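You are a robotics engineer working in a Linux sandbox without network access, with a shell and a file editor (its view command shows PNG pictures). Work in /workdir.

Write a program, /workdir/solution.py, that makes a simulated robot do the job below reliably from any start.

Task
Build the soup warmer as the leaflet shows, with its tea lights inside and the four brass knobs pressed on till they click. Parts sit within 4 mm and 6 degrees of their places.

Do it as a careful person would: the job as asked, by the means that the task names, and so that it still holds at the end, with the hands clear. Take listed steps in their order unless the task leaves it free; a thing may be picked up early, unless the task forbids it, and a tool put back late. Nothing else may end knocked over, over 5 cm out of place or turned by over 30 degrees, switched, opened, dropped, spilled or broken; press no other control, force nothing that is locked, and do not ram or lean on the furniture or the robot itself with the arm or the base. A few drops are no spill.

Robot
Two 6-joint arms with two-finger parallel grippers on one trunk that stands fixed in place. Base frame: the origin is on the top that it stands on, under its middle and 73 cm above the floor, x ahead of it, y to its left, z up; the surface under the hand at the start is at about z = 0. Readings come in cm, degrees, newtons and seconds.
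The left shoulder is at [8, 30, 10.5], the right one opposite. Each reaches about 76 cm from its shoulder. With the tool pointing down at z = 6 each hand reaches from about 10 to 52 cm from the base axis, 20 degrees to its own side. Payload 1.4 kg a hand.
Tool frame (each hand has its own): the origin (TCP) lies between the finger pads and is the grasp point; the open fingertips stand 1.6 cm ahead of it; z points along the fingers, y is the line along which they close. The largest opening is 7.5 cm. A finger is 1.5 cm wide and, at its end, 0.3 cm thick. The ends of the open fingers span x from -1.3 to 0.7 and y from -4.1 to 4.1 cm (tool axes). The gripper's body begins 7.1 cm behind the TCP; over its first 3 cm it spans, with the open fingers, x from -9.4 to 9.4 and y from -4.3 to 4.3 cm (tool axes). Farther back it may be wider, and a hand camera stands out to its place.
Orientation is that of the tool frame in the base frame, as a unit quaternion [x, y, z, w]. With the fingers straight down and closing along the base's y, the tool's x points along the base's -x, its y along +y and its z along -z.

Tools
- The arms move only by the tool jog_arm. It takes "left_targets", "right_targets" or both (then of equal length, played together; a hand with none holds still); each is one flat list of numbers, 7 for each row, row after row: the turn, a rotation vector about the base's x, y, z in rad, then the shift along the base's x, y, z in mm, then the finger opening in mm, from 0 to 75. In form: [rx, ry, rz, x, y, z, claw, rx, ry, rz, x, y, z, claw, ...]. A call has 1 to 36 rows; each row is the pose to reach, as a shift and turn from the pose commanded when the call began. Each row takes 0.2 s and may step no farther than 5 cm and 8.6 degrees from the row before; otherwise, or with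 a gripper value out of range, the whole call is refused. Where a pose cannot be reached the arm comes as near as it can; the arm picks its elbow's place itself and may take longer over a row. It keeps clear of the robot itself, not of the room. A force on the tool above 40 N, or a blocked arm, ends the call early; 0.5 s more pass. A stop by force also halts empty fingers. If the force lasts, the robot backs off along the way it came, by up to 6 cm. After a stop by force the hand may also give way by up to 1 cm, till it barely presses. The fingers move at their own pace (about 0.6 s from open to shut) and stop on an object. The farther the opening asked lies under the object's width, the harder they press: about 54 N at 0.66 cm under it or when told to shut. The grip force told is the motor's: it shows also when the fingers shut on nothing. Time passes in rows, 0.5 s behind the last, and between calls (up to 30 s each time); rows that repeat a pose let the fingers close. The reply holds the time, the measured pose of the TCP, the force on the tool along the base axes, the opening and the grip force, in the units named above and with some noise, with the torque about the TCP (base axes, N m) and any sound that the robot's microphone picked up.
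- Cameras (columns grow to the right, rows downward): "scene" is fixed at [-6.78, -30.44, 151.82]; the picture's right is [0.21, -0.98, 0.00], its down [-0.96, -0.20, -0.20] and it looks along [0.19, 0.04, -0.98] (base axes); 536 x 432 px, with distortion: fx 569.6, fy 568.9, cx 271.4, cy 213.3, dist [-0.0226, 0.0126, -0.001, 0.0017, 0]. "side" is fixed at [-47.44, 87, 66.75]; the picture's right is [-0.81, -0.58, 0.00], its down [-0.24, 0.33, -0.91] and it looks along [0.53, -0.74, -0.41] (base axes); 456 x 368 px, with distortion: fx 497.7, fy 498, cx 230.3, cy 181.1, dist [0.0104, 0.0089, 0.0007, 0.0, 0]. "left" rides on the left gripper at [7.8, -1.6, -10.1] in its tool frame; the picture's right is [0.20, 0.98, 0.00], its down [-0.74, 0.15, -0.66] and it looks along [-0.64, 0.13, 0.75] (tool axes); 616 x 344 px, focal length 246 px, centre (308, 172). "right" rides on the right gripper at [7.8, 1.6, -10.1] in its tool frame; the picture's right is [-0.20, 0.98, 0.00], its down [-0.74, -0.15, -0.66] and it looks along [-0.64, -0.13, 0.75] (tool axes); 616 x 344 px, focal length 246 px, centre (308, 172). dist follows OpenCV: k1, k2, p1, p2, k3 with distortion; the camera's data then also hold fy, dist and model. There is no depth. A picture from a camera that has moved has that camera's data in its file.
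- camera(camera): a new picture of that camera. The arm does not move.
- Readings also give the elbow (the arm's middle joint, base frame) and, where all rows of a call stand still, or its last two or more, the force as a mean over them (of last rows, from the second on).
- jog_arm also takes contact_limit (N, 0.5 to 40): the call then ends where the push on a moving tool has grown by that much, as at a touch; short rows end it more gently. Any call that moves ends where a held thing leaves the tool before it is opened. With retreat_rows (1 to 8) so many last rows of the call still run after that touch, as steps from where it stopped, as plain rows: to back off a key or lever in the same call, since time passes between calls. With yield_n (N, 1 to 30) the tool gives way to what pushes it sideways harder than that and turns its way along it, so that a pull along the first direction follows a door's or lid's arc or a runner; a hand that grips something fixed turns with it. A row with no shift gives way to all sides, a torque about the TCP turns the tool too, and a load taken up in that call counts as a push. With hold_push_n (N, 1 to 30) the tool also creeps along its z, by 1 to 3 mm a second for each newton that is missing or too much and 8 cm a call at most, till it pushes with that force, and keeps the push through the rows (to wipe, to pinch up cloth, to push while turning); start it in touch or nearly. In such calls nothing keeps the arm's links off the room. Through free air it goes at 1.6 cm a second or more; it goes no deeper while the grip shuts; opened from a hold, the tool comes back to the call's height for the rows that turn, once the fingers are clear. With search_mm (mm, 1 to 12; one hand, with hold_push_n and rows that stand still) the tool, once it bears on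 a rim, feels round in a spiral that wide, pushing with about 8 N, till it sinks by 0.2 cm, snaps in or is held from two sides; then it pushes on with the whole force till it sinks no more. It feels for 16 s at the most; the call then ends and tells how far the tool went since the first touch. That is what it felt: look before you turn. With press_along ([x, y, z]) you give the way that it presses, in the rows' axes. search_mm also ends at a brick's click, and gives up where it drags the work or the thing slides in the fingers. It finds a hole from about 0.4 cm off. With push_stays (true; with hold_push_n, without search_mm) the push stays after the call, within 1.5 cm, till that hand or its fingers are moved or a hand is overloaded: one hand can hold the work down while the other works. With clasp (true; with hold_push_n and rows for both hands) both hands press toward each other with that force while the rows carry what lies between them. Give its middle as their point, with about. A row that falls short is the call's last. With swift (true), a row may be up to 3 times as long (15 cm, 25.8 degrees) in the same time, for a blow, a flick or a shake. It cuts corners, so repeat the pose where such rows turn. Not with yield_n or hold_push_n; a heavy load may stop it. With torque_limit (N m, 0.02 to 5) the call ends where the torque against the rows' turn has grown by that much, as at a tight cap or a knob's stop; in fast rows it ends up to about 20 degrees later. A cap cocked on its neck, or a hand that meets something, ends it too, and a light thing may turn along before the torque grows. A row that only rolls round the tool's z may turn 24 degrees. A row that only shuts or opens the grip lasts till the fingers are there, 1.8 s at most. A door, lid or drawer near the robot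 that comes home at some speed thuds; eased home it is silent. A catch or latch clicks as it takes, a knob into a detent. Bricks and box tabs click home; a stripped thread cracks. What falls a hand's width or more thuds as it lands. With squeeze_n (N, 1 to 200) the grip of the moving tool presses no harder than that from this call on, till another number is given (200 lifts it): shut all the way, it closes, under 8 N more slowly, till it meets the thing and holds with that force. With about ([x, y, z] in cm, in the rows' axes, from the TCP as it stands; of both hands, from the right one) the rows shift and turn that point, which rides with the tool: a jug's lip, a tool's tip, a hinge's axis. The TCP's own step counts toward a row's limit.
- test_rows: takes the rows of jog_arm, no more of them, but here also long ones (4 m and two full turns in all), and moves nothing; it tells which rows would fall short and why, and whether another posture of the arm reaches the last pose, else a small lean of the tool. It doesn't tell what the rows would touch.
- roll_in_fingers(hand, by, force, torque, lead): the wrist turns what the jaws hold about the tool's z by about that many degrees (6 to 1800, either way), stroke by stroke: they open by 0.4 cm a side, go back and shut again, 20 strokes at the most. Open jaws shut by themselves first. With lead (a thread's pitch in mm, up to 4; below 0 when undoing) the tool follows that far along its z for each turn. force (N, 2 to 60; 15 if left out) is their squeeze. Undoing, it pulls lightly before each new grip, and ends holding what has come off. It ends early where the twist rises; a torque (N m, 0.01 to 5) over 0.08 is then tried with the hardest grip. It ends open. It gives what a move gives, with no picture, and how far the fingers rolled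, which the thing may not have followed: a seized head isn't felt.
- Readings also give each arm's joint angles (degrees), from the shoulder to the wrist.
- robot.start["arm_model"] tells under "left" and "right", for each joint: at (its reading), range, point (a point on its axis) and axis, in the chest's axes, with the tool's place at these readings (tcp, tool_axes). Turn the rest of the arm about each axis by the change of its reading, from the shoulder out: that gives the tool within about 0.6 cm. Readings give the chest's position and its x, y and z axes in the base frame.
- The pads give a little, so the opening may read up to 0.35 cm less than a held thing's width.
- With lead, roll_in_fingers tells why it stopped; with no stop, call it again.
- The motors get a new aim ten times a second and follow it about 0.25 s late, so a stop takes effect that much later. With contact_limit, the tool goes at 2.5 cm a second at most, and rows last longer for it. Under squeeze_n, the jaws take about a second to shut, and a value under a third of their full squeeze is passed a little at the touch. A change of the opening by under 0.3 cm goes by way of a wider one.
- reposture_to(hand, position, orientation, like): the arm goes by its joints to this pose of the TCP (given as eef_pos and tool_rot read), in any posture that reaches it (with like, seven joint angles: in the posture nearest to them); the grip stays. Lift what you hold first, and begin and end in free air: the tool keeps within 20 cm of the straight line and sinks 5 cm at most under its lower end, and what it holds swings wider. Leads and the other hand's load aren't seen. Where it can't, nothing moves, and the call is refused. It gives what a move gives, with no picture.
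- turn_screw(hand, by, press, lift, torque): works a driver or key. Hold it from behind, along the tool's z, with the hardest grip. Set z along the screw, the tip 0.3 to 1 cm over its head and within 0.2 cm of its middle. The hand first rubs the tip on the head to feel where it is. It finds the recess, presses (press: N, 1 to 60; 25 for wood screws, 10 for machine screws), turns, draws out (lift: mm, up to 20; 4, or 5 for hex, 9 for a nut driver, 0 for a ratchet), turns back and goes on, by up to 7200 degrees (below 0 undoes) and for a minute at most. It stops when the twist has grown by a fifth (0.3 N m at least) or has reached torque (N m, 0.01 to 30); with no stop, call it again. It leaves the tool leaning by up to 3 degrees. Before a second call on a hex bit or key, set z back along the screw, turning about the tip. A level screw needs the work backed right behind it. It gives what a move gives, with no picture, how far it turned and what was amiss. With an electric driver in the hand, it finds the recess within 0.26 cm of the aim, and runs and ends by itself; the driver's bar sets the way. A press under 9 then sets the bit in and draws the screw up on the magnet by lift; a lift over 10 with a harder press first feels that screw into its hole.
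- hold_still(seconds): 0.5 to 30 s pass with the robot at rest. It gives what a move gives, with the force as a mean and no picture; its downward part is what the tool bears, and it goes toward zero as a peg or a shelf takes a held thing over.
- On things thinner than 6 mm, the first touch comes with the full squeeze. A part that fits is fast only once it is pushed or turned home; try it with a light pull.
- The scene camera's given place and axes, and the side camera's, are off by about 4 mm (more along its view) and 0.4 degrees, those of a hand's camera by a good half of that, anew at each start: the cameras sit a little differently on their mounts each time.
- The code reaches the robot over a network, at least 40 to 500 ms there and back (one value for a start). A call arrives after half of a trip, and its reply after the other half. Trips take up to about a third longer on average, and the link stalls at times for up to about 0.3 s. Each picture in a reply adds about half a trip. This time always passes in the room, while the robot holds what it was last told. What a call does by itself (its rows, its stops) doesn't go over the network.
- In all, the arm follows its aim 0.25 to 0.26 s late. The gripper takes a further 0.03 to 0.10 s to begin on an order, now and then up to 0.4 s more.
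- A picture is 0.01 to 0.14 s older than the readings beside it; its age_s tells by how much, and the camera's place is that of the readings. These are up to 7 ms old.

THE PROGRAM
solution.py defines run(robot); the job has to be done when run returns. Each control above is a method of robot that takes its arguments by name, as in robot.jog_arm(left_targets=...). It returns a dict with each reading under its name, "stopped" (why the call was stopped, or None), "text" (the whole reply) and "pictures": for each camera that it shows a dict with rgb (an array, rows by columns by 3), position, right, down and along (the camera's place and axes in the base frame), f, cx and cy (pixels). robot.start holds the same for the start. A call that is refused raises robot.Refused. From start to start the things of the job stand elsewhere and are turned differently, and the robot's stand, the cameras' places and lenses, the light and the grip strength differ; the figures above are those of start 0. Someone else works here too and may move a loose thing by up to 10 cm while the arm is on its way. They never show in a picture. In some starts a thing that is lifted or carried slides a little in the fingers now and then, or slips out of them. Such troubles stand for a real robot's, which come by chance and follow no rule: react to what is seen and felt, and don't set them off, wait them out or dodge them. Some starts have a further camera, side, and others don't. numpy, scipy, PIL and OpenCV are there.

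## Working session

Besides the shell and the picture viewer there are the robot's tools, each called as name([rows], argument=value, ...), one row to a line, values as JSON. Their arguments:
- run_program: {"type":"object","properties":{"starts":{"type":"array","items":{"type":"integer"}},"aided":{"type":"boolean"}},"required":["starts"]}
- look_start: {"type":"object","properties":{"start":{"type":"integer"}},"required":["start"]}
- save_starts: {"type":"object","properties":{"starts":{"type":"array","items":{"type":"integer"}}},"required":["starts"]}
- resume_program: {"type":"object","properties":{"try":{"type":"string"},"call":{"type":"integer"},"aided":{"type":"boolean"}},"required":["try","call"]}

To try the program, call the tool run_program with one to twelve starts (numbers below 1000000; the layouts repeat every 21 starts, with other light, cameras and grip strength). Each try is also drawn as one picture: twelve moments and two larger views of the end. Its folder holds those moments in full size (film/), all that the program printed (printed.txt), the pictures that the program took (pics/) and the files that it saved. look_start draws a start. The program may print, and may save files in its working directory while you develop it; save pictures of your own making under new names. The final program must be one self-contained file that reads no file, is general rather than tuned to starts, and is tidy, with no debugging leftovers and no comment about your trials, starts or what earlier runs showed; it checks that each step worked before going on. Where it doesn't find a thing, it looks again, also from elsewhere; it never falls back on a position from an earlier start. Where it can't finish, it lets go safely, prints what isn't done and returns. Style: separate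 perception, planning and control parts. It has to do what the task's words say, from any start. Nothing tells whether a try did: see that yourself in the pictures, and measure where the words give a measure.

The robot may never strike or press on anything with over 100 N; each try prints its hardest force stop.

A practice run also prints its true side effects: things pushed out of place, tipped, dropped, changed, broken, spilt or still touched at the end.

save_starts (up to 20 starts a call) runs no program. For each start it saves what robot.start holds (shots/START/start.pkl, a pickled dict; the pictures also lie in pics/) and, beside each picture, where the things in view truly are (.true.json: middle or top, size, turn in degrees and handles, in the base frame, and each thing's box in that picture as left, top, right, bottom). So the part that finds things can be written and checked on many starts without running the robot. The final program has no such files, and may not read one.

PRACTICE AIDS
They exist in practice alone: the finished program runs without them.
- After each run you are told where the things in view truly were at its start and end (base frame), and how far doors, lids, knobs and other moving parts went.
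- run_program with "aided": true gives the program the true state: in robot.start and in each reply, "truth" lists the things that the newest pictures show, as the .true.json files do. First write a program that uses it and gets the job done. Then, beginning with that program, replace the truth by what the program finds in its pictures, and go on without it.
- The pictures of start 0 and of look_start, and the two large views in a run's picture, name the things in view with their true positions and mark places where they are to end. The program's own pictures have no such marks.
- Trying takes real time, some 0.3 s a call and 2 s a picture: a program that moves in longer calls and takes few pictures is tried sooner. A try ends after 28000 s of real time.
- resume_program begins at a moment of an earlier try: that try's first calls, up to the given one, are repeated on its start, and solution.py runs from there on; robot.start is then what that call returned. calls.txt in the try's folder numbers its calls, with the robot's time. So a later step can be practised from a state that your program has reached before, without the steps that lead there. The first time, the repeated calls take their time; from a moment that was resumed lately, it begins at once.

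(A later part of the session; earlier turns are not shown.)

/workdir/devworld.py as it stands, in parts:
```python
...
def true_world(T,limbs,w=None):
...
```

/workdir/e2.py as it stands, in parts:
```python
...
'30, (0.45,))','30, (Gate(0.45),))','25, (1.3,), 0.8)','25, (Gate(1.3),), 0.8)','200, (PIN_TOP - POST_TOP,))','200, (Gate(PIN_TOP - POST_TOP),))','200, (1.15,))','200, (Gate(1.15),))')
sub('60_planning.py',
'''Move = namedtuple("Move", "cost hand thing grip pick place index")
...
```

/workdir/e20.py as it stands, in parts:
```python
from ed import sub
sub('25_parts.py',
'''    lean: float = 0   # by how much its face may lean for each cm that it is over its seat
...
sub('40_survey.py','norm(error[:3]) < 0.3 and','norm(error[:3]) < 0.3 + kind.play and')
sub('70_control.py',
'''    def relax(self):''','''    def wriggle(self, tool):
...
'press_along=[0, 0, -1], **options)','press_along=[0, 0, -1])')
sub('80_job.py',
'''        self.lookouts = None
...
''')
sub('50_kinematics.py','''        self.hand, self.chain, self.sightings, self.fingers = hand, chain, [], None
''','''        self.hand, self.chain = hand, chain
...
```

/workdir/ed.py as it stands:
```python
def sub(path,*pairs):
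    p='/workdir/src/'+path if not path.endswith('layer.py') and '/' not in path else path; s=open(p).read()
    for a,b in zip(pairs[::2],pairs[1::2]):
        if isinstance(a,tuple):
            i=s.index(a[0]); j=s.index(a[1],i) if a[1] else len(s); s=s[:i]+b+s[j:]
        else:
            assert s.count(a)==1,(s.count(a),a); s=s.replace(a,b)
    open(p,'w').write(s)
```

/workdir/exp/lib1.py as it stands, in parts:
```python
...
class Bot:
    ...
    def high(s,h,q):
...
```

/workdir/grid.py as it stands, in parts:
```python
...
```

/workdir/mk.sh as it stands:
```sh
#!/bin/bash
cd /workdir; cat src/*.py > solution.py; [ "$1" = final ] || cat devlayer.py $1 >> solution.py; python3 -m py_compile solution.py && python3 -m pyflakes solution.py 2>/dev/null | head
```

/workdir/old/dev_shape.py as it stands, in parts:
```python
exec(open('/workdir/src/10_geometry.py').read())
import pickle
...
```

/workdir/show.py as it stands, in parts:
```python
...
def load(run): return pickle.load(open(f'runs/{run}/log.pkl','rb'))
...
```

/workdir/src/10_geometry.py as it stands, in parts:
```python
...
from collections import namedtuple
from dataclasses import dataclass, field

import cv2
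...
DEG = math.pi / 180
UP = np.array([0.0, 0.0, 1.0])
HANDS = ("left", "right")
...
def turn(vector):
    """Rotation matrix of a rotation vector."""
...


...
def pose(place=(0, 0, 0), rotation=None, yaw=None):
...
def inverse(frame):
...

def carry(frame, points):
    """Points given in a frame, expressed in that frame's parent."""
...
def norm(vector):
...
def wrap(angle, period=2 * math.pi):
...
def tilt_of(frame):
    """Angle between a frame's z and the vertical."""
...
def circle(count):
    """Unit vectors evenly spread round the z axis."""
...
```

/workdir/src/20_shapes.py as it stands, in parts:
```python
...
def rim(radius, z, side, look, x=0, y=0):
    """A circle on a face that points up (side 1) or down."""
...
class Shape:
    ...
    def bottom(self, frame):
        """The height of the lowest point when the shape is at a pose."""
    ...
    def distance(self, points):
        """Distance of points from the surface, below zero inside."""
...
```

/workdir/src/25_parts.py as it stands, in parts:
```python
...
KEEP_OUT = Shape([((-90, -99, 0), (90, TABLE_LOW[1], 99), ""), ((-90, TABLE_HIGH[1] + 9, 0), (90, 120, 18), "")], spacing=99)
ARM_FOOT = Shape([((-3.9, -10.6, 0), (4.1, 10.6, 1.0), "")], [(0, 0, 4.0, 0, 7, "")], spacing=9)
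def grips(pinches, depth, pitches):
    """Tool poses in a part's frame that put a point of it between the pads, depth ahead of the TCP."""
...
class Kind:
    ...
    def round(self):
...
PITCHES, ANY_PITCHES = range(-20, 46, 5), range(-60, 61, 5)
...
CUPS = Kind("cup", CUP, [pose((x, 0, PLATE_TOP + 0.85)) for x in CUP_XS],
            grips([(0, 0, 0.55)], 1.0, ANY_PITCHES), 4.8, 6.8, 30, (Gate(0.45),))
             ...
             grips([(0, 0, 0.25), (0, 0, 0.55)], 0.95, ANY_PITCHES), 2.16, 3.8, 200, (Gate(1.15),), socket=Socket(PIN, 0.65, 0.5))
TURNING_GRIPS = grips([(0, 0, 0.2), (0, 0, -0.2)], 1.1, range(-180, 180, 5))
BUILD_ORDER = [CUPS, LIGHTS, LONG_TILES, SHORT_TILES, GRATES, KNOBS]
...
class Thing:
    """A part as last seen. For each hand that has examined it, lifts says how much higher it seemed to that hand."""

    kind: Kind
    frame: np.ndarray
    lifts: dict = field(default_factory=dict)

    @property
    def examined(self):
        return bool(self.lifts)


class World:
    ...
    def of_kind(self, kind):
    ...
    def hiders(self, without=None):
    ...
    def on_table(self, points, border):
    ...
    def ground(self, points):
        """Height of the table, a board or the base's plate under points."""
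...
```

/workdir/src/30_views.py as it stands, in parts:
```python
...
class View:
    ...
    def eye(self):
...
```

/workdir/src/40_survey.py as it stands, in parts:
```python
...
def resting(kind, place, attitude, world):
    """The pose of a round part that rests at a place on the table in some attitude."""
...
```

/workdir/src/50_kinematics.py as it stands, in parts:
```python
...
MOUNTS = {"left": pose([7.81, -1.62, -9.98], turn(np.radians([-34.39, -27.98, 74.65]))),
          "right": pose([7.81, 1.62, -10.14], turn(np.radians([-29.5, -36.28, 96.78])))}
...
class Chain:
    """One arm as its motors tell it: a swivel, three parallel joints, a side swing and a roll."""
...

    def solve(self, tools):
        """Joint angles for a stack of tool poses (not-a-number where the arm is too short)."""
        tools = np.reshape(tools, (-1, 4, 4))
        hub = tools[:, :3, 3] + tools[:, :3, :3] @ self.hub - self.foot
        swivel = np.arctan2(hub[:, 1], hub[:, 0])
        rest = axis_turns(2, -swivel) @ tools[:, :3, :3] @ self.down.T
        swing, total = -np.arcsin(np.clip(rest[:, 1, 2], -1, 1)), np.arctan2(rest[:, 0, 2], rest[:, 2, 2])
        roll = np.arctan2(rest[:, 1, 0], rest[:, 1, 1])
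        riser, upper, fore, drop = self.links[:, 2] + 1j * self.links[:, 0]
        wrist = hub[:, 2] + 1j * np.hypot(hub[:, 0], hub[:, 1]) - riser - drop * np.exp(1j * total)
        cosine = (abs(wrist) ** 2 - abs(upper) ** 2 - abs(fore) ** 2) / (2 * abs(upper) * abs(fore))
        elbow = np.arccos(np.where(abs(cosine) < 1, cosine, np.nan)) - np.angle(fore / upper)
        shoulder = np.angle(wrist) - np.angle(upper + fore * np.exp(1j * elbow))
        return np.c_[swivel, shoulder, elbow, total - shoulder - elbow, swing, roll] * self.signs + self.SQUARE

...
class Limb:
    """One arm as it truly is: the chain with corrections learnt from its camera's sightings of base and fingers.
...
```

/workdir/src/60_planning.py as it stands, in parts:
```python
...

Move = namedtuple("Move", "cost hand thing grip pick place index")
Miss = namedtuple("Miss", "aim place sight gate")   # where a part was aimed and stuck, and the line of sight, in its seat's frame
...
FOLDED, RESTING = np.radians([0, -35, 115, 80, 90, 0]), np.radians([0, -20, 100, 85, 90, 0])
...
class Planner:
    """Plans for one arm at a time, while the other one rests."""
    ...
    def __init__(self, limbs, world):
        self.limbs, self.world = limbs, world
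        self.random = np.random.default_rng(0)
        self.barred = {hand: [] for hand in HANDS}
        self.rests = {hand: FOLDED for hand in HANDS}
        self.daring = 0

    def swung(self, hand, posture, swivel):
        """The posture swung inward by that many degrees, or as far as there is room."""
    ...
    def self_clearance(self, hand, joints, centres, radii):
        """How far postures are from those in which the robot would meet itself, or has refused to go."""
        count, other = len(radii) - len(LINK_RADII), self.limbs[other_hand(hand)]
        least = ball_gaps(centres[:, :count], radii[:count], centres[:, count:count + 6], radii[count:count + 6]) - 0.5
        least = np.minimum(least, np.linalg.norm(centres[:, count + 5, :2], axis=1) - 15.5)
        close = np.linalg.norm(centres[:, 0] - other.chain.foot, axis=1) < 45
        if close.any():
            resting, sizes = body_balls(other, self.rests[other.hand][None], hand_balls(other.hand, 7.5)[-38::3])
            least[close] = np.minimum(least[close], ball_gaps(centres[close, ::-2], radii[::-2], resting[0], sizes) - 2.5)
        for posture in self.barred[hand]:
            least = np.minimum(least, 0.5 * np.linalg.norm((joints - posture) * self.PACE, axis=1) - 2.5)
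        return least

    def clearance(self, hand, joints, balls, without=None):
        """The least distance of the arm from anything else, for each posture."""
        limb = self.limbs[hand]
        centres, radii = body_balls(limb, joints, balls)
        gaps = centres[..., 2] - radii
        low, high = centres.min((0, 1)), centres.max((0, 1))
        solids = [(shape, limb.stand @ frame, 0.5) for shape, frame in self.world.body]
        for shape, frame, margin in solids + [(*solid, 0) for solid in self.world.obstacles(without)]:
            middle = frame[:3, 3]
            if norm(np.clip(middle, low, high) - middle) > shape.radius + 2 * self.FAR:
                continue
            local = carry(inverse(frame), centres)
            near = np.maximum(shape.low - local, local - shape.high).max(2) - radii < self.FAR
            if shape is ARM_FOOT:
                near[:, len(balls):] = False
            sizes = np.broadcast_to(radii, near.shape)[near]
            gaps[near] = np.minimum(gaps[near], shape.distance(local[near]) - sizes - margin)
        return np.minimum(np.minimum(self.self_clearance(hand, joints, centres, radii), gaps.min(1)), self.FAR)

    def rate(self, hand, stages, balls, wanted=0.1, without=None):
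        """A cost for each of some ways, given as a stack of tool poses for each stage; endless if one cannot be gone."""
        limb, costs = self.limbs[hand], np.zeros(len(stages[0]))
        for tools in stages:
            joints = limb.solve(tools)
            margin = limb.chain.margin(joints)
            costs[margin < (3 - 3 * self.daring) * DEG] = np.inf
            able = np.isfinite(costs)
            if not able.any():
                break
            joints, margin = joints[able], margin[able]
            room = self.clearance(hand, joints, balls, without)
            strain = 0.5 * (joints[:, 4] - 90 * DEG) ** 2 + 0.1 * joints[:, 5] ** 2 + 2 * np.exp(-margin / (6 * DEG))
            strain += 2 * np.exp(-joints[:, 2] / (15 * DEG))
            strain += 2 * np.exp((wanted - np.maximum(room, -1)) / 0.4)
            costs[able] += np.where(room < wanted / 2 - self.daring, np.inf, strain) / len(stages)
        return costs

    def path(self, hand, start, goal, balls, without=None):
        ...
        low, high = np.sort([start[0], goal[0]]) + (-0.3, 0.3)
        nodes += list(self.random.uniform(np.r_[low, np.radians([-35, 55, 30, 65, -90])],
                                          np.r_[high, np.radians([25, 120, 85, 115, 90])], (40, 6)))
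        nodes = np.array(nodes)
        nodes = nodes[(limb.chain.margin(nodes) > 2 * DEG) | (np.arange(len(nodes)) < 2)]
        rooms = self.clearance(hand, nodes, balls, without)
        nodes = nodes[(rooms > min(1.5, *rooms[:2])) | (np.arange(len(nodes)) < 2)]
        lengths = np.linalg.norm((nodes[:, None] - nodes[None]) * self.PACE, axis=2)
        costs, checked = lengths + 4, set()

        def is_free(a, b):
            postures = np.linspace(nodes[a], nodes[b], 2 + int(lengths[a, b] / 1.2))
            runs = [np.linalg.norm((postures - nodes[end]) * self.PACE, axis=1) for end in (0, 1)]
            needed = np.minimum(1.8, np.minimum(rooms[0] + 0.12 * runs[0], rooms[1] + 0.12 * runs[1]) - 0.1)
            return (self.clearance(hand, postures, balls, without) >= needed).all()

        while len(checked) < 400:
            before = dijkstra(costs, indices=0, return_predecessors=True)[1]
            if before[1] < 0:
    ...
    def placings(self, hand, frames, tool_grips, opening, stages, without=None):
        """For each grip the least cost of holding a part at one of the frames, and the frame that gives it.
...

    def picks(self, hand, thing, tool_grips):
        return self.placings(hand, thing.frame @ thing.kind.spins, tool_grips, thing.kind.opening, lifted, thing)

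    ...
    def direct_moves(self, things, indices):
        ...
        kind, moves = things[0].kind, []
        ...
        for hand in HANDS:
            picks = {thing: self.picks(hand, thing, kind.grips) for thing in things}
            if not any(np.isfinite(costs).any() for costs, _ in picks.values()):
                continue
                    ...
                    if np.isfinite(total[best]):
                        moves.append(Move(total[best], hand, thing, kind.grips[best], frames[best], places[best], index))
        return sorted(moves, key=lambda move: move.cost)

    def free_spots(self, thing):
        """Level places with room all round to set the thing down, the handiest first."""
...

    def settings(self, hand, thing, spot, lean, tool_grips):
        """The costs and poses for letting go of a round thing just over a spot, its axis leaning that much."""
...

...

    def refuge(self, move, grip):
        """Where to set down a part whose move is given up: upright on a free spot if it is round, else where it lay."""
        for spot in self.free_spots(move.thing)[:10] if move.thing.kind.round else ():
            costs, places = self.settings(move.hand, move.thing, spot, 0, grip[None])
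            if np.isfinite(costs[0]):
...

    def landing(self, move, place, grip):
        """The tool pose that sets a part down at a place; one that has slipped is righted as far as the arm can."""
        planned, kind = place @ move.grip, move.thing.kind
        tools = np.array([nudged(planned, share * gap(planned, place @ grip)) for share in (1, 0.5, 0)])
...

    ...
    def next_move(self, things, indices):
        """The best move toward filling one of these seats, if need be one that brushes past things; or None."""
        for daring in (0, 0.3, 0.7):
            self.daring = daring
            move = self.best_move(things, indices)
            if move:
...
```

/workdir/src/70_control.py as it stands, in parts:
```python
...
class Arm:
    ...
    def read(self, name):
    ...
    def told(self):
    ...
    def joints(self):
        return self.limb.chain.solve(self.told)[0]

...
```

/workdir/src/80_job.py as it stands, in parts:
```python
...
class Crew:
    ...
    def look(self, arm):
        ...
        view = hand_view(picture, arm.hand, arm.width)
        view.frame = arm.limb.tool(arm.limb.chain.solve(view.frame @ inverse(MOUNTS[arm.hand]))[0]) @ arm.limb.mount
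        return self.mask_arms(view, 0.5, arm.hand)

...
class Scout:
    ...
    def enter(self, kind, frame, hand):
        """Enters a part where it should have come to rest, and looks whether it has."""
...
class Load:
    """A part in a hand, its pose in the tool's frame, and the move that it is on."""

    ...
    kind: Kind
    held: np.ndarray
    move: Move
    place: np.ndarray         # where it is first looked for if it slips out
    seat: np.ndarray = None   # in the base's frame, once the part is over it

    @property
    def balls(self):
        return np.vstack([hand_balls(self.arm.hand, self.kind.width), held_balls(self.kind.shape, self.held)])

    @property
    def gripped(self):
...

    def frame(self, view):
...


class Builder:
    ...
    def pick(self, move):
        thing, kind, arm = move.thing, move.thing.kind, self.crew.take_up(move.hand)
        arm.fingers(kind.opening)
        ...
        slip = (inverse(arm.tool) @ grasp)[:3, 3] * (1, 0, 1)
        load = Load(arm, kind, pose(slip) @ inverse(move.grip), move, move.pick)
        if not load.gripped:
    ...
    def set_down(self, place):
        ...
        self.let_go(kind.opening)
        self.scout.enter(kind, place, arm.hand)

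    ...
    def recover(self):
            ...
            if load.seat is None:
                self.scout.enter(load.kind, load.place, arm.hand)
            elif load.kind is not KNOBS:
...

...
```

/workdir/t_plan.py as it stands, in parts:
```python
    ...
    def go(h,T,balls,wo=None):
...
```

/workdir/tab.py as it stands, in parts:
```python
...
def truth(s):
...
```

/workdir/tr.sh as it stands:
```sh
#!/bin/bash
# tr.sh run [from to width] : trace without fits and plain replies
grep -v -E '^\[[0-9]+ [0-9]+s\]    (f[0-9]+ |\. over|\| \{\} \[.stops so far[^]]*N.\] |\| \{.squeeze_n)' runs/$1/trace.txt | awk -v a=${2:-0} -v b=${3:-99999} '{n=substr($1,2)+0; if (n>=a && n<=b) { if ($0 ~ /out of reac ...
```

View /workdir/v/a.png

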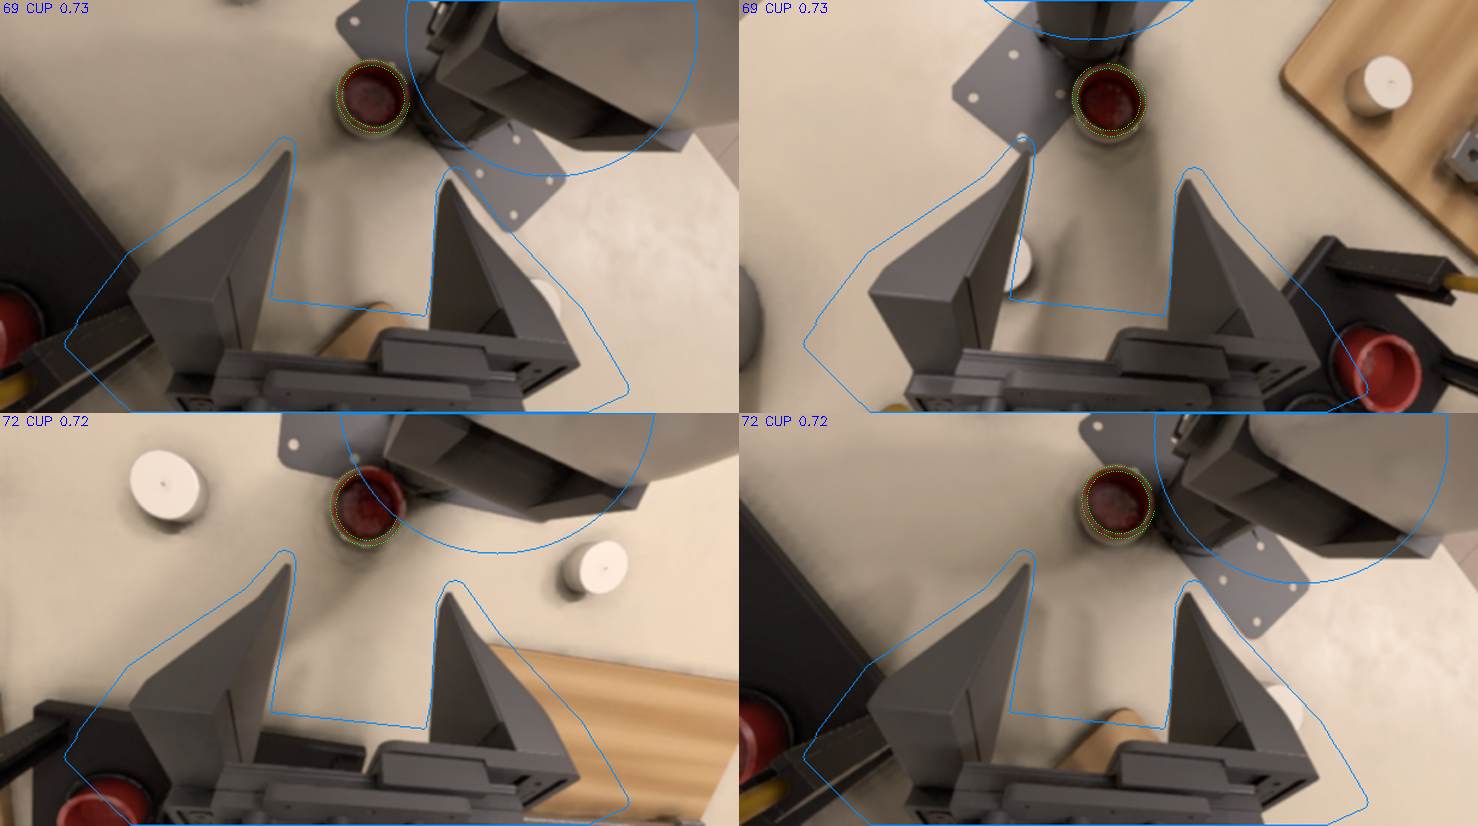

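```bash
cd /workdir; export OMP_NUM_THREADS=1; python3 - <<'E'
from ed import sub
sub('50_kinematics.py','''    def solve(self, tools):
        """Joint angles for a stack of tool poses (not-a-number where the arm is too short)."""''','''    def posture(self, tool):
        """Joint angles for a tool pose that the motors have told."""
        return self.solve(tool, stretch=True)[0]

    def solve(self, tools, stretch=False):
        """Joint angles for a stack of tool poses; where the arm is too short, its full stretch or else not-a-number."""''',
'np.where(abs(cosine) < 1, cosine, np.nan))','np.where(abs(cosine) < 1, cosine, 1 if stretch else np.nan))')
sub('70_control.py','self.limb.chain.solve(self.told)[0]','self.limb.chain.posture(self.told)')
sub('80_job.py','arm.limb.chain.solve(view.frame @ inverse(MOUNTS[arm.hand]))[0])','arm.limb.chain.posture(view.frame @ inverse(MOUNTS[arm.hand])))')
sub('60_planning.py','''would meet itself, or has refused to go."""''','''would meet itself."""''',
'''        for posture in self.barred[hand]:
            least = np.minimum(least, 0.5 * np.linalg.norm((joints - posture) * self.PACE, axis=1) - 2.5)
        return least
''','''        return least

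    def bar_distances(self, hand, joints):
        """How far postures are from each of those in which the arm has refused to go or has got stuck."""
        return np.linalg.norm((joints[:, None] - np.reshape(self.barred[hand], (-1, 6))) * self.PACE, axis=2)
''',
'''            room = self.clearance(hand, joints, balls, without)
''','''            room = np.c_[self.clearance(hand, joints, balls, without), 0.5 * self.bar_distances(hand, joints) - 2.5].min(1)
''','strain += 2 * np.exp(-joints[:, 2] / (15 * DEG))','strain += np.exp((40 * DEG - joints[:, 2]) / (7 * DEG))',
'''        costs, checked = lengths + 4, set()
''','''        costs, checked = lengths + 4, set()
        berths = np.minimum(8, 0.9 * self.bar_distances(hand, nodes[:2]).min(0))
''',
'''            return (self.clearance(hand, postures, balls, without) >= needed).all()
''','''            unbarred = (self.bar_distances(hand, postures) >= berths).all()
            return unbarred and (self.clearance(hand, postures, balls, without) >= needed).all()
''')
E
./mk.sh; cat devworld.py t_plan.py; python3 t_moved.py 02 | cut -c1-150 | tail -25
```

```text
KIND_OF={'candle cup':CUPS,'tea light':LIGHTS,'long flower tile':LONG_TILES,'short flower tile':SHORT_TILES,'warmer grate':GRATES,'brass corner knob':KNOBS}
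def true_world(T,limbs,w=None):
    w=w or World([l.chain.foot for l in limbs.values()]); get=lambda n:[t for t in T if t['name']==n]
    b=get('warmer base')[0]; w.base=pose(b['centre'][:2]+[0],yaw=b['yaw']*DEG)
    g=get('warmer grate')[0]; tl=sorted(get('long flower tile'),key=lambda t:t['centre'][0])[0]
    rack=pose(tl['centre'],yaw=tl['yaw']*DEG)
    w.boards=[pose([t['centre'][0]-6,t['centre'][1],0],yaw=t['yaw']*DEG) for t in (g,tl)]
    w.middle=(w.boards[0][:3,3]+w.boards[1][:3,3])/2
    w.fixtures+=[(LEAFLET,pose([g['centre'][0]+9.5,(g['centre'][1]+tl['centre'][1])/2,0],LEAFLET_LEAN)),(CLIPS,rack)]
    for t in T:
        if t['name'] not in KIND_OF: continue
        k=KIND_OF[t['name']]; c=np.array(t['centre'],float); F=pose(c,yaw=t['yaw']*DEG)
        if k.round:
            c[2]-=.05+.1*(k is LIGHTS); d=t['yaw']*DEG
            if 0<t['tilt']<60:
                B=min(w.boards,key=lambda B:apart(B,F)); l=carry(inverse(B),c); i=abs(l[:2]).argmax(); v=B[:3,i]*np.sign(l[i]); d=math.atan2(v[1],v[0])
            F=pose(c,turn([0,t['tilt']*DEG,0]),yaw=d)
        w.loose.append(Thing(k,F))
    return w
exec(open('dev.py').read()); exec(open('devworld.py').read())
from tab import truth
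for s in range(int(sys.argv[1]),int(sys.argv[2])):
    st=pickle.load(open(f'shots/{s}/start.pkl','rb')); limbs={h:Limb(h,Chain(st['arm_model'][h],np.array([0,0,10.5]))) for h in HANDS}
    T=truth(s); T+=[t for t in (truth(s+21) if s<19 else []) if not any(t['name']==o['name'] and norm(np.subtract(t['centre'],o['centre']))<1.5 for o in T)]
    w=true_world(T,limbs); P=Planner(limbs,w); P.rests={h:P.swung(h,RESTING,-75) for h in HANDS}; t0=time.time(); out=[str(len(w.loose))]; Q=dict(P.rests)
    def go(h,T,balls,wo=None):
        q=limbs[h].solve(T)[0]; p=P.path(h,Q[h],q,balls,wo); Q[h]=q
        if p is None: out.append('NOPATH')
    for k in BUILD_ORDER:
        out.append('|')
        for n in range(12):
            idx=[i for i in range(len(k.seats)) if (k,i) not in w.seated]; th=[t for t in w.loose if t.kind is k]
            if not idx or not th: break
            m=P.next_move(th,idx); out+=["!"]*(P.daring>0)
            if m:
                pt=lambda T:math.copysign(angle_between(T[:3,2],-UP),-T[2,0])/DEG; t,i=m.thing,m.index
                out.append(f"{m.hand[0]}{pt(m.pick@m.grip):.0f}"+(f">{pt(m.place@m.grip):.0f}({m.place[0,3]:.0f},{m.place[1,3]:.0f},T{tilt_of(m.place)/DEG:.0f})" if i is None else '')+(f"/{m.cost:.1f}" if m.cost>2.3 else ''))
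                go(m.hand,raised(m.pick@m.grip,HOVER),hand_balls(m.hand,k.opening))
                go(m.hand,(raised(m.place@m.grip,HOVER) if i is None else poised(limbs[m.hand],k,m.place,m.grip,k.hover)[0]),np.vstack([hand_balls(m.hand,k.width),held_balls(k.shape,inverse(m.grip))]),t)
                if i is None:
                    t.frame=pointed(m.place,UP if tilt_of(m.place)<.5 else unit(m.place[:3,2]*(1,1,0))); continue
            else: t,i=th[0],idx[0]; out.append(f"X({t.frame[0,3]:.0f},{t.frame[1,3]:.0f},T{tilt_of(t.frame)/DEG:.0f})")
            w.loose.remove(t); w.seated[k,i]=k.seats[i]
    print(s,' '.join(out),f'{time.time()-t0:.0f}s')
Still running in the background as job /tmp/bash_jobs.1000/7a06d8b549ef (pid 3300).
```

```bash
cd /workdir; kill -- -$(cat /tmp/bash_jobs.1000/7a06d8b549ef/pid); nproc; cat t_moved.py
```

```text
2
import pickle,glob,sys,numpy as np
for run in sorted(glob.glob(f'runs/{sys.argv[1]}*')):
    L=pickle.load(open(run+'/log.pkl','rb')); seen={}; hands=[]
    for i,(n,k,e) in enumerate(L['calls']):
        if 'left_eef_pos' in e: hands+=[e['left_eef_pos'],e['right_eef_pos']]
        for t in e.get('truth',[]):
            c=np.array(t['centre']); old=seen.setdefault(t['name'],[])
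            if all(np.linalg.norm(c-o)>1.5 for o in old):
                cnt={'candle cup':3,'tea light':3,'brass corner knob':4,'long flower tile':2,'short flower tile':2}.get(t['name'],1)
                d=np.linalg.norm(np.array(hands[-16:] or [[0,0,99]])-c,axis=1).min()
                if len(old)>=cnt and d>6.5 or (len(old)>=cnt and 'base' in t['name']): print(run[5:],i+1,t['name'],c,t['yaw'],t['tilt'],'hand',round(d,1),'nearest old',min(old,key=lambda o:np.linalg.norm(c-o)))
            old.append(c)
```

```bash
cd /workdir; export OMP_NUM_THREADS=1; sed -i 's/^            old.append(c)/                old.append(c)/' t_moved.py; sed -i 's/c\[2\]-=.05+.1\*(k is LIGHTS)/c[2]-=.05/' devworld.py; (timeout 200 python3 t_plan.py 0 11 > o1.txt 2>&1 &) ; timeout 100 python3 t_moved.py '02[3-7]' | cut -c1-130 | tail -25; timeout 200 python3 t_plan.py 11 21 > o2.txt 2>&1; cat o1.txt o2.txt
```

```text
023_start19 95 beech board [33.  30.5  1.1] -90.0 0 hand 29.4 nearest old [ 31.8 -29.6   1.3]
024_start19 95 beech board [33.  30.5  1.1] -90.0 0 hand 29.8 nearest old [ 31.8 -29.6   1.3]
024_start3 62 beech board [31.3 -9.   1.3] -91.0 0 hand 24.3 nearest old [33.  50.5  1.1]
025_start16 55 candle cup [27.8 59.1  1.8] 93.0 0 hand 8.3 nearest old [25.4 53.7  1.8]
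025_start19 93 beech board [33.  30.5  1.1] -90.0 0 hand 29.4 nearest old [ 31.8 -29.6   1.3]
025_start2 100 candle cup [28.1 21.8  1.8] -52.0 0 hand 10.5 nearest old [19.1 22.5  1.8]
025_start20 12 beech board [ 33.  -50.5   1.3] -90.0 0 hand 21.6 nearest old [33.  10.5  1.1]
025_start4 99 candle cup [29.3 25.2  1.8] 43.0 0 hand 8.3 nearest old [25.1 29.4  1.8]
026_start21 19 beech board [ 33.  -50.5   1.3] -90.0 0 hand 28.5 nearest old [33.  10.5  1.1]
026_start24 56 beech board [31.3 -9.   1.3] -91.0 0 hand 24.5 nearest old [33.  50.5  1.1]
026_start24 125 candle cup [10.4 50.6  0.9] -81.0 0 hand 11.0 nearest old [12.2 42.   0.9]
026_start35 257 beech board [31.7 -9.1  1.3] -92.0 0 hand 27.2 nearest old [33.  50.5  1.1]
026_start38 93 candle cup [24.  16.1  1.8] -161.0 0 hand 9.9 nearest old [22.1 10.1  1.8]
026_start38 94 candle cup [24.9 19.   1.8] -159.0 0 hand 12.3 nearest old [24.  16.1  1.8]
027_start44 182 tea light [24.9 27.   1.8] 64.0 0 hand 6.9 nearest old [25.4 33.1  1.8]
027_start44 229 beech board [ 33.  -30.5   1.3] -90.0 0 hand 29.6 nearest old [33.  30.5  1.1]
027_start46 666 brass corner knob [ 28.3 -61.2   0.9] 119.0 0 hand 8.7 nearest old [ 32.3 -55.5   1.3]
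027_start51 625 beech board [ 33.1 -30.5   1.3] -90.0 0 hand 17.0 nearest old [33.  30.5  1.1]
027_start53 133 candle cup [16.  48.7  0.9] 27.0 0 hand 8.5 nearest old [19.6 44.8  1.4]
027_start53 594 beech board [ 33.  -35.5   1.3] -90.0 0 hand 15.5 nearest old [32.5 29.3  1.1]
027_start54 195 candle cup [12.  26.7  0.9] -106.0 0 hand 8.8 nearest old [17.  28.8  0.9]
027_start57 138 candle cup [42.2 13.6  0.9] -82.0 0 hand 8.8 nearest old [44.1 19.5  0.9]
027_start58 11 beech board [33.  50.5  1.1] -90.0 0 hand 26.1 nearest old [ 31.8 -10.7   1.3]
027_start58 230 tea light [39.5 69.2  0.9] 112.0 0 hand 10.6 nearest old [31.7 66.1  1.3]
027_start62 535 brass corner knob [ 22.5 -46.8   1.8] -112.0 0 hand 11.1 nearest old [ 25.6 -37.3   1.8]
```

```bash
cd /workdir; export OMP_NUM_THREADS=1; ps aux --sort=-%cpu | head -4 | cut -c1-150; (timeout 100 python3 -u t_plan.py 0 11 > o1.txt 2>&1 &) ; timeout 100 python3 -u t_plan.py 11 21 > o2.txt 2>&1; cat o1.txt o2.txt
```

```text
USER       PID %CPU %MEM    VSZ   RSS TTY      STAT START   TIME COMMAND
root         1  0.9  0.3  65772 13316 ?        S<Ll 12:40   0:46 /process_api --firecracker-init --addr 0.0.0.0:2024 --max-ws-buffer-size 32768 --bloc
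root       441  0.7  0.0      0     0 ?        I    12:41   0:38 [kdamond.0]
0 15 | r-0 r5 r20/2.5 | r10 r-0 l5>5(15,-6,T0) r-0 | r-0 r5/2.4 | r15 r10 | r30 | r10 r15 r-30/3.7 r5>5(18,-6,T90)/4.8 l45>-35(12,-9,T10)/4.2 r10 25s
1 15 | l5 l-0 l-15>-15(12,9,T0)/2.8 l-0 | l-0 l-0 l5 | l20/3.0 r30/4.0 | l15 l30/2.4 | l10 | r-8 l-0 r35/3.1 r40>-40(24,-9,T100)/7.1 r-30>50(21,9,T10)/3.8 l10 26s
2 15 | l-0 l5 l10 | l5 r5 l5 | r10 r10/2.4 | r10 r25/2.3 | l10 | l10 r10 l10 r-11 24s
3 15 | l-0 l5 l-0 | l5 l-0 l15 | l15/2.5 l25/3.3 | l15 l25 | l10 | l10 r25 r5>5(21,9,T0) l10 r50>50(21,9,T0)/3.7 l15 19s
11 15 | l-4 r-0 l10 | l5 l10 l20>-10(12,9,T0)/2.6 r10 | r5 r10 | r10 r10 | l15 | r5 l10 r10 ! r-35>-35(12,-9,T0)/4.1 l15 29s
12 15 | l5 l15 l-5/2.6 | l5 l-0 l5 | l20/2.9 r30/3.3 | l15 r20 | l10 | l5 l10 l10 l20 22s
13 15 | r-0 r5 r15 | r-0 r15 l-14>15(18,-9,T0)/2.5 r5 | r5 r10/2.3 | r10 r15 | r30 | r10 r10 r7/2.4 r30/2.4 19s
14 15 | l-0 l5 l6/2.8 | l-0 l5 l-0 | l15/2.8 l30/3.9 | l15 l30 | l10 | l5 l10 r35/3.6 r15>-0(12,9,T90)/6.0 l-30>50(18,9,T10)/4.6 l10 29s
```

```bash
cd /workdir; export OMP_NUM_THREADS=1; cat > t_mv.py <<'E'
exec(open('dev.py').read()); exec(open('devworld.py').read())
from tab import truth
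def cases(a,b,per=12):
  for s in range(a,b):
    rng=np.random.default_rng(s)
    st=pickle.load(open(f'shots/{s}/start.pkl','rb')); limbs={h:Limb(h,Chain(st['arm_model'][h],np.array([0,0,10.5]))) for h in HANDS}
    T=truth(s); T+=[t for t in (truth(s+21) if s<19 else []) if not any(t['name']==o['name'] and norm(np.subtract(t['centre'],o['centre']))<1.5 for o in T)]
    w=true_world(T,limbs); P=Planner(limbs,w); P.rests={h:P.swung(h,RESTING,-75) for h in HANDS}
    for k in BUILD_ORDER:
        th=w.of_kind(k); w.loose=[t for t in w.loose if t.kind is not k]
        for t in th if k.round else ():
            for n in range(per):
                d=rng.uniform(5,10)*circle(360)[rng.integers(360)]; p=t.frame[:3,3]+d; F=resting(k,p,np.eye(3),w); r=k.shape.high[0]
                way=np.linspace(t.frame[:3,3],F[:3,3],8)[2:]
                room=min((S.distance(carry(inverse(G),way+UP*(1.6 if S is ARM_FOOT else .3))).min()+(.8 if S is ARM_FOOT else 0)) for S,G in w.hiders())
                g=w.ground(F[:3,3]+circle(8)*r)
                if room<r or np.ptp(g)>0 or g[0]>w.ground(t.frame[None,:3,3])[0] or not w.on_table(F[:3,3],4) or min(norm((p-l.chain.foot)[:2]) for l in limbs.values())<3.9+r: continue
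                u=Thing(k,F); w.loose.append(u); yield s,w,P,u; w.loose.remove(u)
        for i in range(len(k.seats)): w.seated[k,i]=k.seats[i]
if sys.argv[0].endswith('t_mv.py'):
  N=0
  for s,w,P,u in cases(int(sys.argv[1]),int(sys.argv[2])):
    N+=1; P.daring=.7; hs=sorted(HANDS,key=lambda h:norm(P.limbs[h].chain.foot-u.frame[:3,3]))
    if not any(np.isfinite(P.picks(h,u,u.kind.grips)[0]).any() for h in hs):
        S,G=min(w.hiders(u)+[(KEEP_OUT,pose(w.middle))],key=lambda x:x[0].distance(carry(inverse(x[1]),u.frame[None,:3,3]))[0]); print(s,u.kind.name,u.frame[:2,3].round(1),[n for n,v in list(globals().items()) if v is S][0])
  print(N)
E
(timeout 250 python3 -u t_mv.py 0 11 > o1.txt 2>&1 &) ; timeout 250 python3 -u t_mv.py 11 21 > o2.txt 2>&1; sleep 8; cat o1.txt o2.txt | tr '\n' ';'
```

```text
0 tea light [  9.1 -24.3] ARM_FOOT;0 knob [ 12.  -32.4] ARM_FOOT;0 knob [ 10.9 -36. ] ARM_FOOT;0 knob [  4.8 -35.8] ARM_FOOT;1 cup [12.5 32.2] ARM_FOOT;1 tea light [ 6.6 39.5] ARM_FOOT;3 knob [ 13.4 -33.1] ARM_FOOT;3 knob [54.7  4.5] LEAFLET;3 knob [55.3  3.5] LEAFLET;3 knob [62.3  4.2] LEAFLET;5 tea light [ 11.2 -24.1] ARM_FOOT;5 knob [  9.  -22.1] ARM_FOOT;5 knob [ 11.  -29.9] ARM_FOOT;5 knob [ 11.6 -26.5] ARM_FOOT;6 knob [ 11.1 -21.3] ARM_FOOT;8 knob [  5.6 -24.8] ARM_FOOT;8 knob [  5.9 -19.4] ARM_FOOT;8 knob [  7.5 -23.5] ARM_FOOT;8 knob [  1.9 -37.5] ARM_FOOT;8 knob [ 12.1 -34.3] ARM_FOOT;8 knob [  7.9 -34.9] ARM_FOOT;9 knob [ 54.3 -17.2] LEAFLET;9 knob [ 58.  -18.8] LEAFLET;9 knob [ 56.  -19.2] LEAFLET;789;11 tea light [10.7 35.7] ARM_FOOT;11 knob [  6.7 -35.5] ARM_FOOT;11 knob [  7.7 -35.8] ARM_FOOT;11 knob [  9.1 -35.6] ARM_FOOT;11 knob [  8.  -24.7] ARM_FOOT;12 tea light [ 8.2 36.3] ARM_FOOT;12 tea light [ 6.2 39.4] ARM_FOOT;14 tea light [ 5.4 39.8] ARM_FOOT;14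 tea light [11.4 26.7] ARM_FOOT;15 cup [12.5 27.5] ARM_FOOT;15 cup [12.7 32.7] ARM_FOOT;16 knob [ 5.6 21.1] ARM_FOOT;16 knob [ 6.  20.4] ARM_FOOT;16 knob [ 7.  22.9] ARM_FOOT;17 tea light [ 9.  22.1] ARM_FOOT;17 tea light [12.3 28.8] ARM_FOOT;17 knob [  8.3 -36.4] ARM_FOOT;17 knob [ 10.8 -36.7] ARM_FOOT;18 tea light [ 9.9 36.8] ARM_FOOT;18 knob [12.3 31.9] ARM_FOOT;19 knob [  6.5 -40. ] ARM_FOOT;19 knob [  7.8 -39.8] ARM_FOOT;20 tea light [ 5.1 23.1] ARM_FOOT;20 knob [ 10.5 -27.2] ARM_FOOT;20 knob [  9. -35.] ARM_FOOT;774;
```

```bash
cd /workdir; export OMP_NUM_THREADS=1; cat o1.txt o2.txt | grep FOOT > bad.txt; echo "12 cup [11.1 26.3] ARM_FOOT" >> bad.txt; python3 - <<'E'
from ed import sub
sub('60_planning.py','''        self.daring = 0
''','''        self.daring = 0   # by how much the hand may brush past things
        self.leeway = 0   # by how much more it may close in on the robot, whose own check then has the last word
''','limb.stand @ frame, 0.5) for','limb.stand @ frame, 0.5 - self.leeway) for',
'''        return np.minimum(np.minimum(self.self_clearance(hand, joints, centres, radii), gaps.min(1)), self.FAR)''',
'''        return np.minimum(np.c_[gaps, self.self_clearance(hand, joints, centres, radii) + self.leeway].min(1), self.FAR)''',
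'''        for daring in (0, 0.3, 0.7):
            self.daring = daring
''','''        for self.daring, self.leeway in ((0, 0), (0.3, 0), (0.7, 0), (0.7, 1.5)):
''')
E
cat > t_mv2.py <<'E'
exec(open('dev.py').read()); exec(open('devworld.py').read())
from tab import truth
RIM=grips([(0,y,.45) for y in (-2.22,2.22)],1.0,ANY_PITCHES)
for l in open('bad.txt'):
    m=re.match(r'(\d+) (.*) \[(.*)\]',l); s=int(m[1]); k=[k for k in BUILD_ORDER if k.name==m[2]][0]; p=[*map(float,m[3].split()),0]
    st=pickle.load(open(f'shots/{s}/start.pkl','rb')); limbs={h:Limb(h,Chain(st['arm_model'][h],np.array([0,0,10.5]))) for h in HANDS}
    w=true_world(truth(s)+[t for t in truth(s+21 if s<19 else s) if 'knob' not in t['name'] and 'cup' not in t['name'] and 'light' not in t['name']],limbs); P=Planner(limbs,w); P.rests={h:P.swung(h,RESTING,-75) for h in HANDS}
    w.loose=[t for t in w.loose if BUILD_ORDER.index(t.kind)>BUILD_ORDER.index(k)]; u=Thing(k,resting(k,p,np.eye(3),w)); w.loose.append(u); P.daring=.7; out=[]
    own=min(HANDS,key=lambda h:norm(limbs[h].chain.foot-p))
    for name,G,op in [('n',k.grips,k.opening)]+[('rim',RIM,2)]*(k is CUPS):
      for P.leeway in (0,1.5,3):
        for h in HANDS:
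            c,F=P.placings(h,u.frame@k.spins,G,op,lifted,u)
            if np.isfinite(c).any(): out.append(f"{name}{P.leeway}{'o' if h==own else 'x'}{np.isfinite(c).sum()}")
    print(k.name[:4],(p-limbs[own].chain.foot)[:2].round(1),*out,end='; ')
E
timeout 200 python3 t_mv2.py
```

```text
tea  [3.1 5.7] n1.5x4 n1.5o8 n3x6 n3o11; knob [ 6.  -2.4] n1.5o14 n3o22; knob [ 4.9 -6. ] n1.5o19 n3o24; knob [-1.2 -5.8] n1.5o12 n3o20; cup [6.5 2.2] n1.5o8 n3o11 n3x1 rim0o6 rim1.5o18 rim3o32 rim3x2; tea  [0.6 9.5] n1.5o11 n3o17; knob [ 7.4 -3.1] n1.5o16 n3o26; tea  [5.2 5.9] n1.5x4 n1.5o8 n3x5 n3o12; knob [3.  7.9] n1.5x8 n1.5o20 n3x12 n3o27; knob [5.  0.1] n1.5o4 n3o18; knob [5.6 3.5] n1.5x2 n1.5o5 n3x8 n3o21; knob [5.1 8.7] n0o3 n1.5x10 n1.5o28 n3x12 n3o36; knob [-0.4  5.2] n1.5x2 n1.5o6 n3x4 n3o18; knob [-0.1 10.6] n0x1 n1.5x18 n1.5o34 n3x28 n3o36; knob [1.5 6.5] n1.5x4 n1.5o16 n3x9 n3o21; knob [-4.1 -7.5] n1.5o20 n3o30; knob [ 6.1 -4.3] n1.5o18 n3o24; knob [ 1.9 -4.9] n1.5o6 n3o18; tea  [4.7 5.7] n1.5o9 n3o12; knob [ 0.7 -5.5] n1.5o9 n3o19; knob [ 1.7 -5.8] n1.5o12 n3o20; knob [ 3.1 -5.6] n1.5o15 n3o20; knob [2.  5.3] n1.5x5 n1.5o11 n3x9 n3o20; tea  [2.2 6.3] n1.5o8 n3o11; tea  [0.2 9.4] n1.5o11 n3o17; tea  [-0.6  9.8] n1.5o12 n3o17; tea  [ 5.4 -3.3] n1.5o8 n1.5x4 n3o11 n3x5; cup [ 6.5 -2.5] n1.5o7 n1.5x2 n3o11 n3x4 rim0o8 rim0x1 rim1.5o18 rim1.5x6 rim3o33 rim3x9; cup [6.7 2.7] n1.5o7 n3o12 n3x1 rim0o8 rim1.5o19 rim3o34 rim3x2; knob [-0.4 -8.9] n1.5o22 n1.5x10 n3o32 n3x24; knob [ 0.  -9.6] n1.5o24 n1.5x12 n3o34 n3x24; knob [ 1.  -7.1] n1.5o16 n1.5x4 n3o24 n3x10; tea  [ 3.  -7.9] n1.5o10 n1.5x6 n3o13 n3x8; tea  [ 6.3 -1.2] n1.5o6 n1.5x1 n3o10 n3x3; knob [ 2.3 -6.4] n1.5o16 n3o22; knob [ 4.8 -6.7] n1.5o20 n3o26; tea  [3.9 6.8] n1.5o10 n3o12; knob [6.3 1.9] n0o1 n1.5o16 n3o21 n3x4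; knob [  0.5 -10. ] n1.5o28 n3o36; knob [ 1.8 -9.8] n1.5o26 n3o36; tea  [-0.9 -6.9] n1.5o8 n1.5x4 n3o11 n3x6; knob [4.5 2.8] n1.5o8 n3x6 n3o18; knob [ 3. -5.] n1.5o10 n3o20; cup [ 5.1 -3.7] n1.5o5 n1.5x4 n3o10 n3x6 rim0o6 rim0x1 rim1.5o16 rim1.5x7 rim3o25 rim3x10; 
```

```bash
cd /workdir; export OMP_NUM_THREADS=1; python3 - <<'E'
from ed import sub
sub('10_geometry.py','dataclass, field\n','dataclass, field, replace\n')
sub('25_parts.py','TURNING_GRIPS =','CUPS_BY_RIM = replace(CUPS, grips=grips([(0, -2.22, 0.45), (0, 2.22, 0.45)], 1.0, ANY_PITCHES), width=0.35, opening=2)\nTURNING_GRIPS =')
sub('60_planning.py','"cost hand thing grip pick place index")','"cost hand thing kind grip pick place index")   # its kind says how the thing is held',
'''    def picks(self, hand, thing, tool_grips):
        return self.placings(hand, thing.frame @ thing.kind.spins, tool_grips, thing.kind.opening, lifted, thing)''',
'''    def picks(self, hand, thing, kind):
        return self.placings(hand, thing.frame @ kind.spins, kind.grips, kind.opening, lifted, thing)''',
'self.picks(hand, thing, kind.grips)','self.picks(hand, thing, kind)','hand, thing, kind.grips[best]','hand, thing, kind, kind.grips[best]',
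('    def settings(','    def refuge'),'''    def settings(self, hand, thing, spot, lean, tool_grips, opening):
        """The costs and poses for letting go of a round thing just over a spot, its axis leaning that much."""
        attitude = pose(rotation=turn([0, lean, 0]))
        attitude[2, 3] = 0.15 - thing.kind.shape.bottom(attitude)
        return self.placings(hand, pose(spot) @ thing.kind.spins @ attitude, tool_grips, opening, lifted, thing)

    def set_downs(self, thing, leans):
        """Moves that put a round thing on a free spot, one spot after another. A cup in a tight place is held by its rim."""
        kind = CUPS_BY_RIM if thing.kind is CUPS and self.daring > 0.5 else thing.kind
        if tilt_of(thing.frame) > 50 * DEG:
            kind = replace(thing.kind, grips=TURNING_GRIPS)
        picks = {hand: self.picks(hand, thing, kind) for hand in HANDS}
        for spot in self.free_spots(thing)[:30]:
            moves = []
            for (hand, (pick_costs, frames)), lean in itertools.product(picks.items(), leans):
                usable = np.isfinite(pick_costs)
                if usable.any():
                    tool_grips = kind.grips[usable]
                    costs, places = self.settings(hand, thing, spot, lean * DEG, tool_grips, kind.opening)
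                    total = costs + pick_costs[usable] + abs(wrap(lean, 90)) / 10
                    best = total.argmin()
                    moves.append(Move(total[best], hand, thing, kind, tool_grips[best], frames[usable][best], places[best], None))
            yield from sorted((move for move in moves if np.isfinite(move.cost)), key=lambda move: move.cost)[:1]

''','spot, 0, grip[None])','spot, 0, grip[None], move.kind.opening)','place @ move.grip, move.thing.kind','place @ move.grip, move.kind')
sub('80_job.py','move.thing, move.thing.kind, self.crew','move.thing, move.kind, self.crew','''    kind: Kind
    held: np.ndarray
    move: Move''','''    held: np.ndarray
    move: Move''','''once the part is over it

''','''once the part is over it

    @property
    def kind(self):
        return self.move.kind

''','Load(arm, kind, pose(slip)','Load(arm, pose(slip)','self.scout.enter(kind, place, arm.hand)','self.scout.enter(load.move.thing.kind, place, arm.hand)',
'self.scout.enter(load.kind, load.place','self.scout.enter(load.move.thing.kind, load.place')
E
./mk.sh; grep -E "BASE|calibrate|TROUBLE|\?" runs/027_start53/trace.txt | awk '{n=substr($1,2)+0; if (n>8 && n<=75) print}' | sed -E 's/ +/ /g' | cut -c1-130; ./tr.sh 027_start53 735 800 150 | uniq | head -30; ./tr.sh 027_start58 345 400 150 | head
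```

```text
[9 19s] f9 BASE sup 0.85 n1314 d1.0 at [29.44 -4.61 -0. ] T0 moved [ 0.4 0.9 -0. 0. 0. -3.9]
[9 19s] f10 BASE sup 0.28 n921 d1.2 at [58.58 60.92 0. ] T0 moved [ 6.8 -0.8 0. -0. -0. -0.1]
[9 19s] f11 BASE sup 0.14 n999 d1.2 at [ -1.15 -21.89 -0. ] T0 moved [-5.5 2.1 -0. -0. -0. -6.4]
[12 35s] calibrate left
[16 44s] f20 BASE sup 0.30 n378 d0.9 at [29.06 -5.29 0.43] T26 moved [-3.7 -6.8 4.3 25.2 6.1 21.8]
[19 47s] f21 BASE sup 0.32 n348 d0.6 at [32.19 -2.26 -0.15] T13 moved [27.6 23.5 -1.4 13.1 -3. 10.8]
[22 51s] f22 BASE sup 0.56 n237 d0.7 at [29.96 -2.87 0.3 ] T5 moved [ 5.2 17.4 3. 3.2 3.5 0.6]
[26 58s] f23 BASE sup 0.50 n378 d1.0 at [29.16 -2.15 -1.29] T11 moved [ -2.7 24.6 -12.9 10.7 3. 3.1]
[29 61s] f24 BASE sup 0.34 n399 d1.0 at [31.59 -4.52 -1.19] T13 moved [ 21.5 0.9 -11.9 12. 6.1 15.3]
[32 67s] f25 BASE sup 0.10 n320 d0.8 at [28.66 -4.74 2. ] T13 moved [-7.7 -1.3 20. -6.9 11.2 -9. ]
[35 71s] f26 BASE sup 0.58 n324 d1.0 at [29.9 -1.94 -0.77] T11 moved [ 4.6 26.7 -7.7 10.3 3.6 -4.1]
[38 77s] f27 BASE sup 0.35 n376 d0.5 at [30.28 -3.43 1.83] T6 moved [ 8.4 11.9 18.3 5.2 -2.8 2. ]
[42 83s] f28 BASE sup 0.70 n244 d0.6 at [30.14 -3.3 0.88] T4 moved [ 7.1 13.1 8.8 4.2 0.1 -0.8]
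[42 83s] TROUBLE the left camera did not find the base
[43 84s] calibrate left
[46 89s] f29 BASE sup 0.27 n348 d0.9 at [28.68 -2.77 -0.78] T23 moved [-8.2 18.5 -7.8 2.6 22.9 -4.2]
[49 93s] f30 BASE sup 0.92 n311 d0.4 at [29.67 -2.49 -2.47] T5 moved [ 1.8 21.3 -24.7 4.7 1.8 -0.8]
[52 97s] f31 BASE sup 0.74 n307 d0.9 at [28.26 -4.02 -0.99] T3 moved [-13.4 6. -9.9 2.7 1.9 0.8]
[55 102s] f32 BASE sup 0.88 n342 d0.3 at [29.08 -5.74 -0.17] T1 moved [ -5.2 -11.1 -1.7 -0.7 -0.4 -0.8]
[58 107s] f33 BASE sup 0.89 n330 d0.3 at [29.67 -4.53 -0.07] T0 moved [ 1. 1.3 -0.7 0. -0.2 0.5]
[61 111s] f34 BASE sup 0.74 n302 d1.1 at [29.34 -4.9 -0.18] T0 moved [-2.3 -2.2 -1.8 0.3 0.1 0.3]
[65 118s] f35 BASE sup 0.77 n193 d0.6 at [29.73 -5.07 1.53] T2 moved [ 1.7 -3.8 15.3 -1.1 -1.7 0.6]
[66 118s] calibrate right
[71 131s] f37 BASE sup 0.94 n363 d0.5 at [29.4 -5.02 -0.41] T1 moved [-1.6 -3.3 -4.1 -0.4 1.4 -0.1]
[74 134s] f38 BASE sup 0.95 n363 d0.2 at [30. -4.8 0.04] T0 moved [ 4. -1. 0.4 0.2 -0.2 0.1]
[746] . in [-1.8 -0.5 4.8 0.1 -0.2 -0.2] 0.45 0.48 [-0.26 -0.03]
[749] . in [-1. -0.4 2.4 0.2 0.3 0. ] -0.15 0.24 [-0.26 -0.03]
[750] | {'hold_push_n': 20, 'press_along': [0, 0, -1]} ['heard: snap'] [-0.6, 0.3, 18.1] 2.06 59.3
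[751] | {'hold_push_n': 2, 'press_along': [0, 0, -1]} [] [-3.4, -6.1, 7.5] 2.06 58.7
[753] confirm knob 3 right
[754] -> truth [25.2, 5.3, 9.4] y-165.0 T0 SEATED
[754] examine knob[13.5 -32.3 0.8]T0 right
[761] -> truth [14.0, -30.9, 0.9] y-153.0 T0 knob[13.1 -30.5 -0.3]T74r+0.00
[761] examine knob[13.1 -30.5 -0.3]T74r right
[767] -> truth [14.0, -30.9, 0.9] y-153.0 T0 knob[13.3 -30.5 0.8]T0r+0.21
[767] TROUBLE a knob lies where it cannot be gripped
[767] recover
[768] pick right knob[13.3 -30.5 0.8]T0r c4.4 ->None [12. -9. 1.]T0 pitch35
[780] set_down
[781] ? (row 27: joint 6 at its end (1 is at the shoulder); short by 1.0 cm an
 REACH 785 the arm would meet the robot's body; short by 0.6 cm and 0.0 degrees
[791] examine knob[12. -9. 1.]T0r right
[798] -> truth [13.3, -8.0, 0.9] y119.0 T0 knob[12.8 -7.7 0.9]T3r+0.11
[798] examine knob[12.8 -7.7 0.9]T3r left
[359] . in [-1. 1.7 70.9 -6. -0.1 -0.3] 7.0 7.13 [0. 0.]
[367] . wriggle 0.84
[369] . in [-2.9 -2.3 52.6 0.9 -4.7 -0.5] 5.3 6.04 [0. 0.]
[370] TROUBLE a pose is out of reach
[370] -> truth [21.7, 18.2, 9.7] y-74.0 T6 NOT
[370] recover
[370] set_down
[379] examine long tile[43. -10.2 3.7]T0r right
[385] -> truth [43.0, -9.9, 3.7] y-89.0 T0 long tile[42.9 -9.6 3.7]T0r-0.00
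[385] pick right long tile[42.9 -9.6 3.7]T0r c2.8 ->1 [21.4 18.8 4.6]T0 pitch20
```

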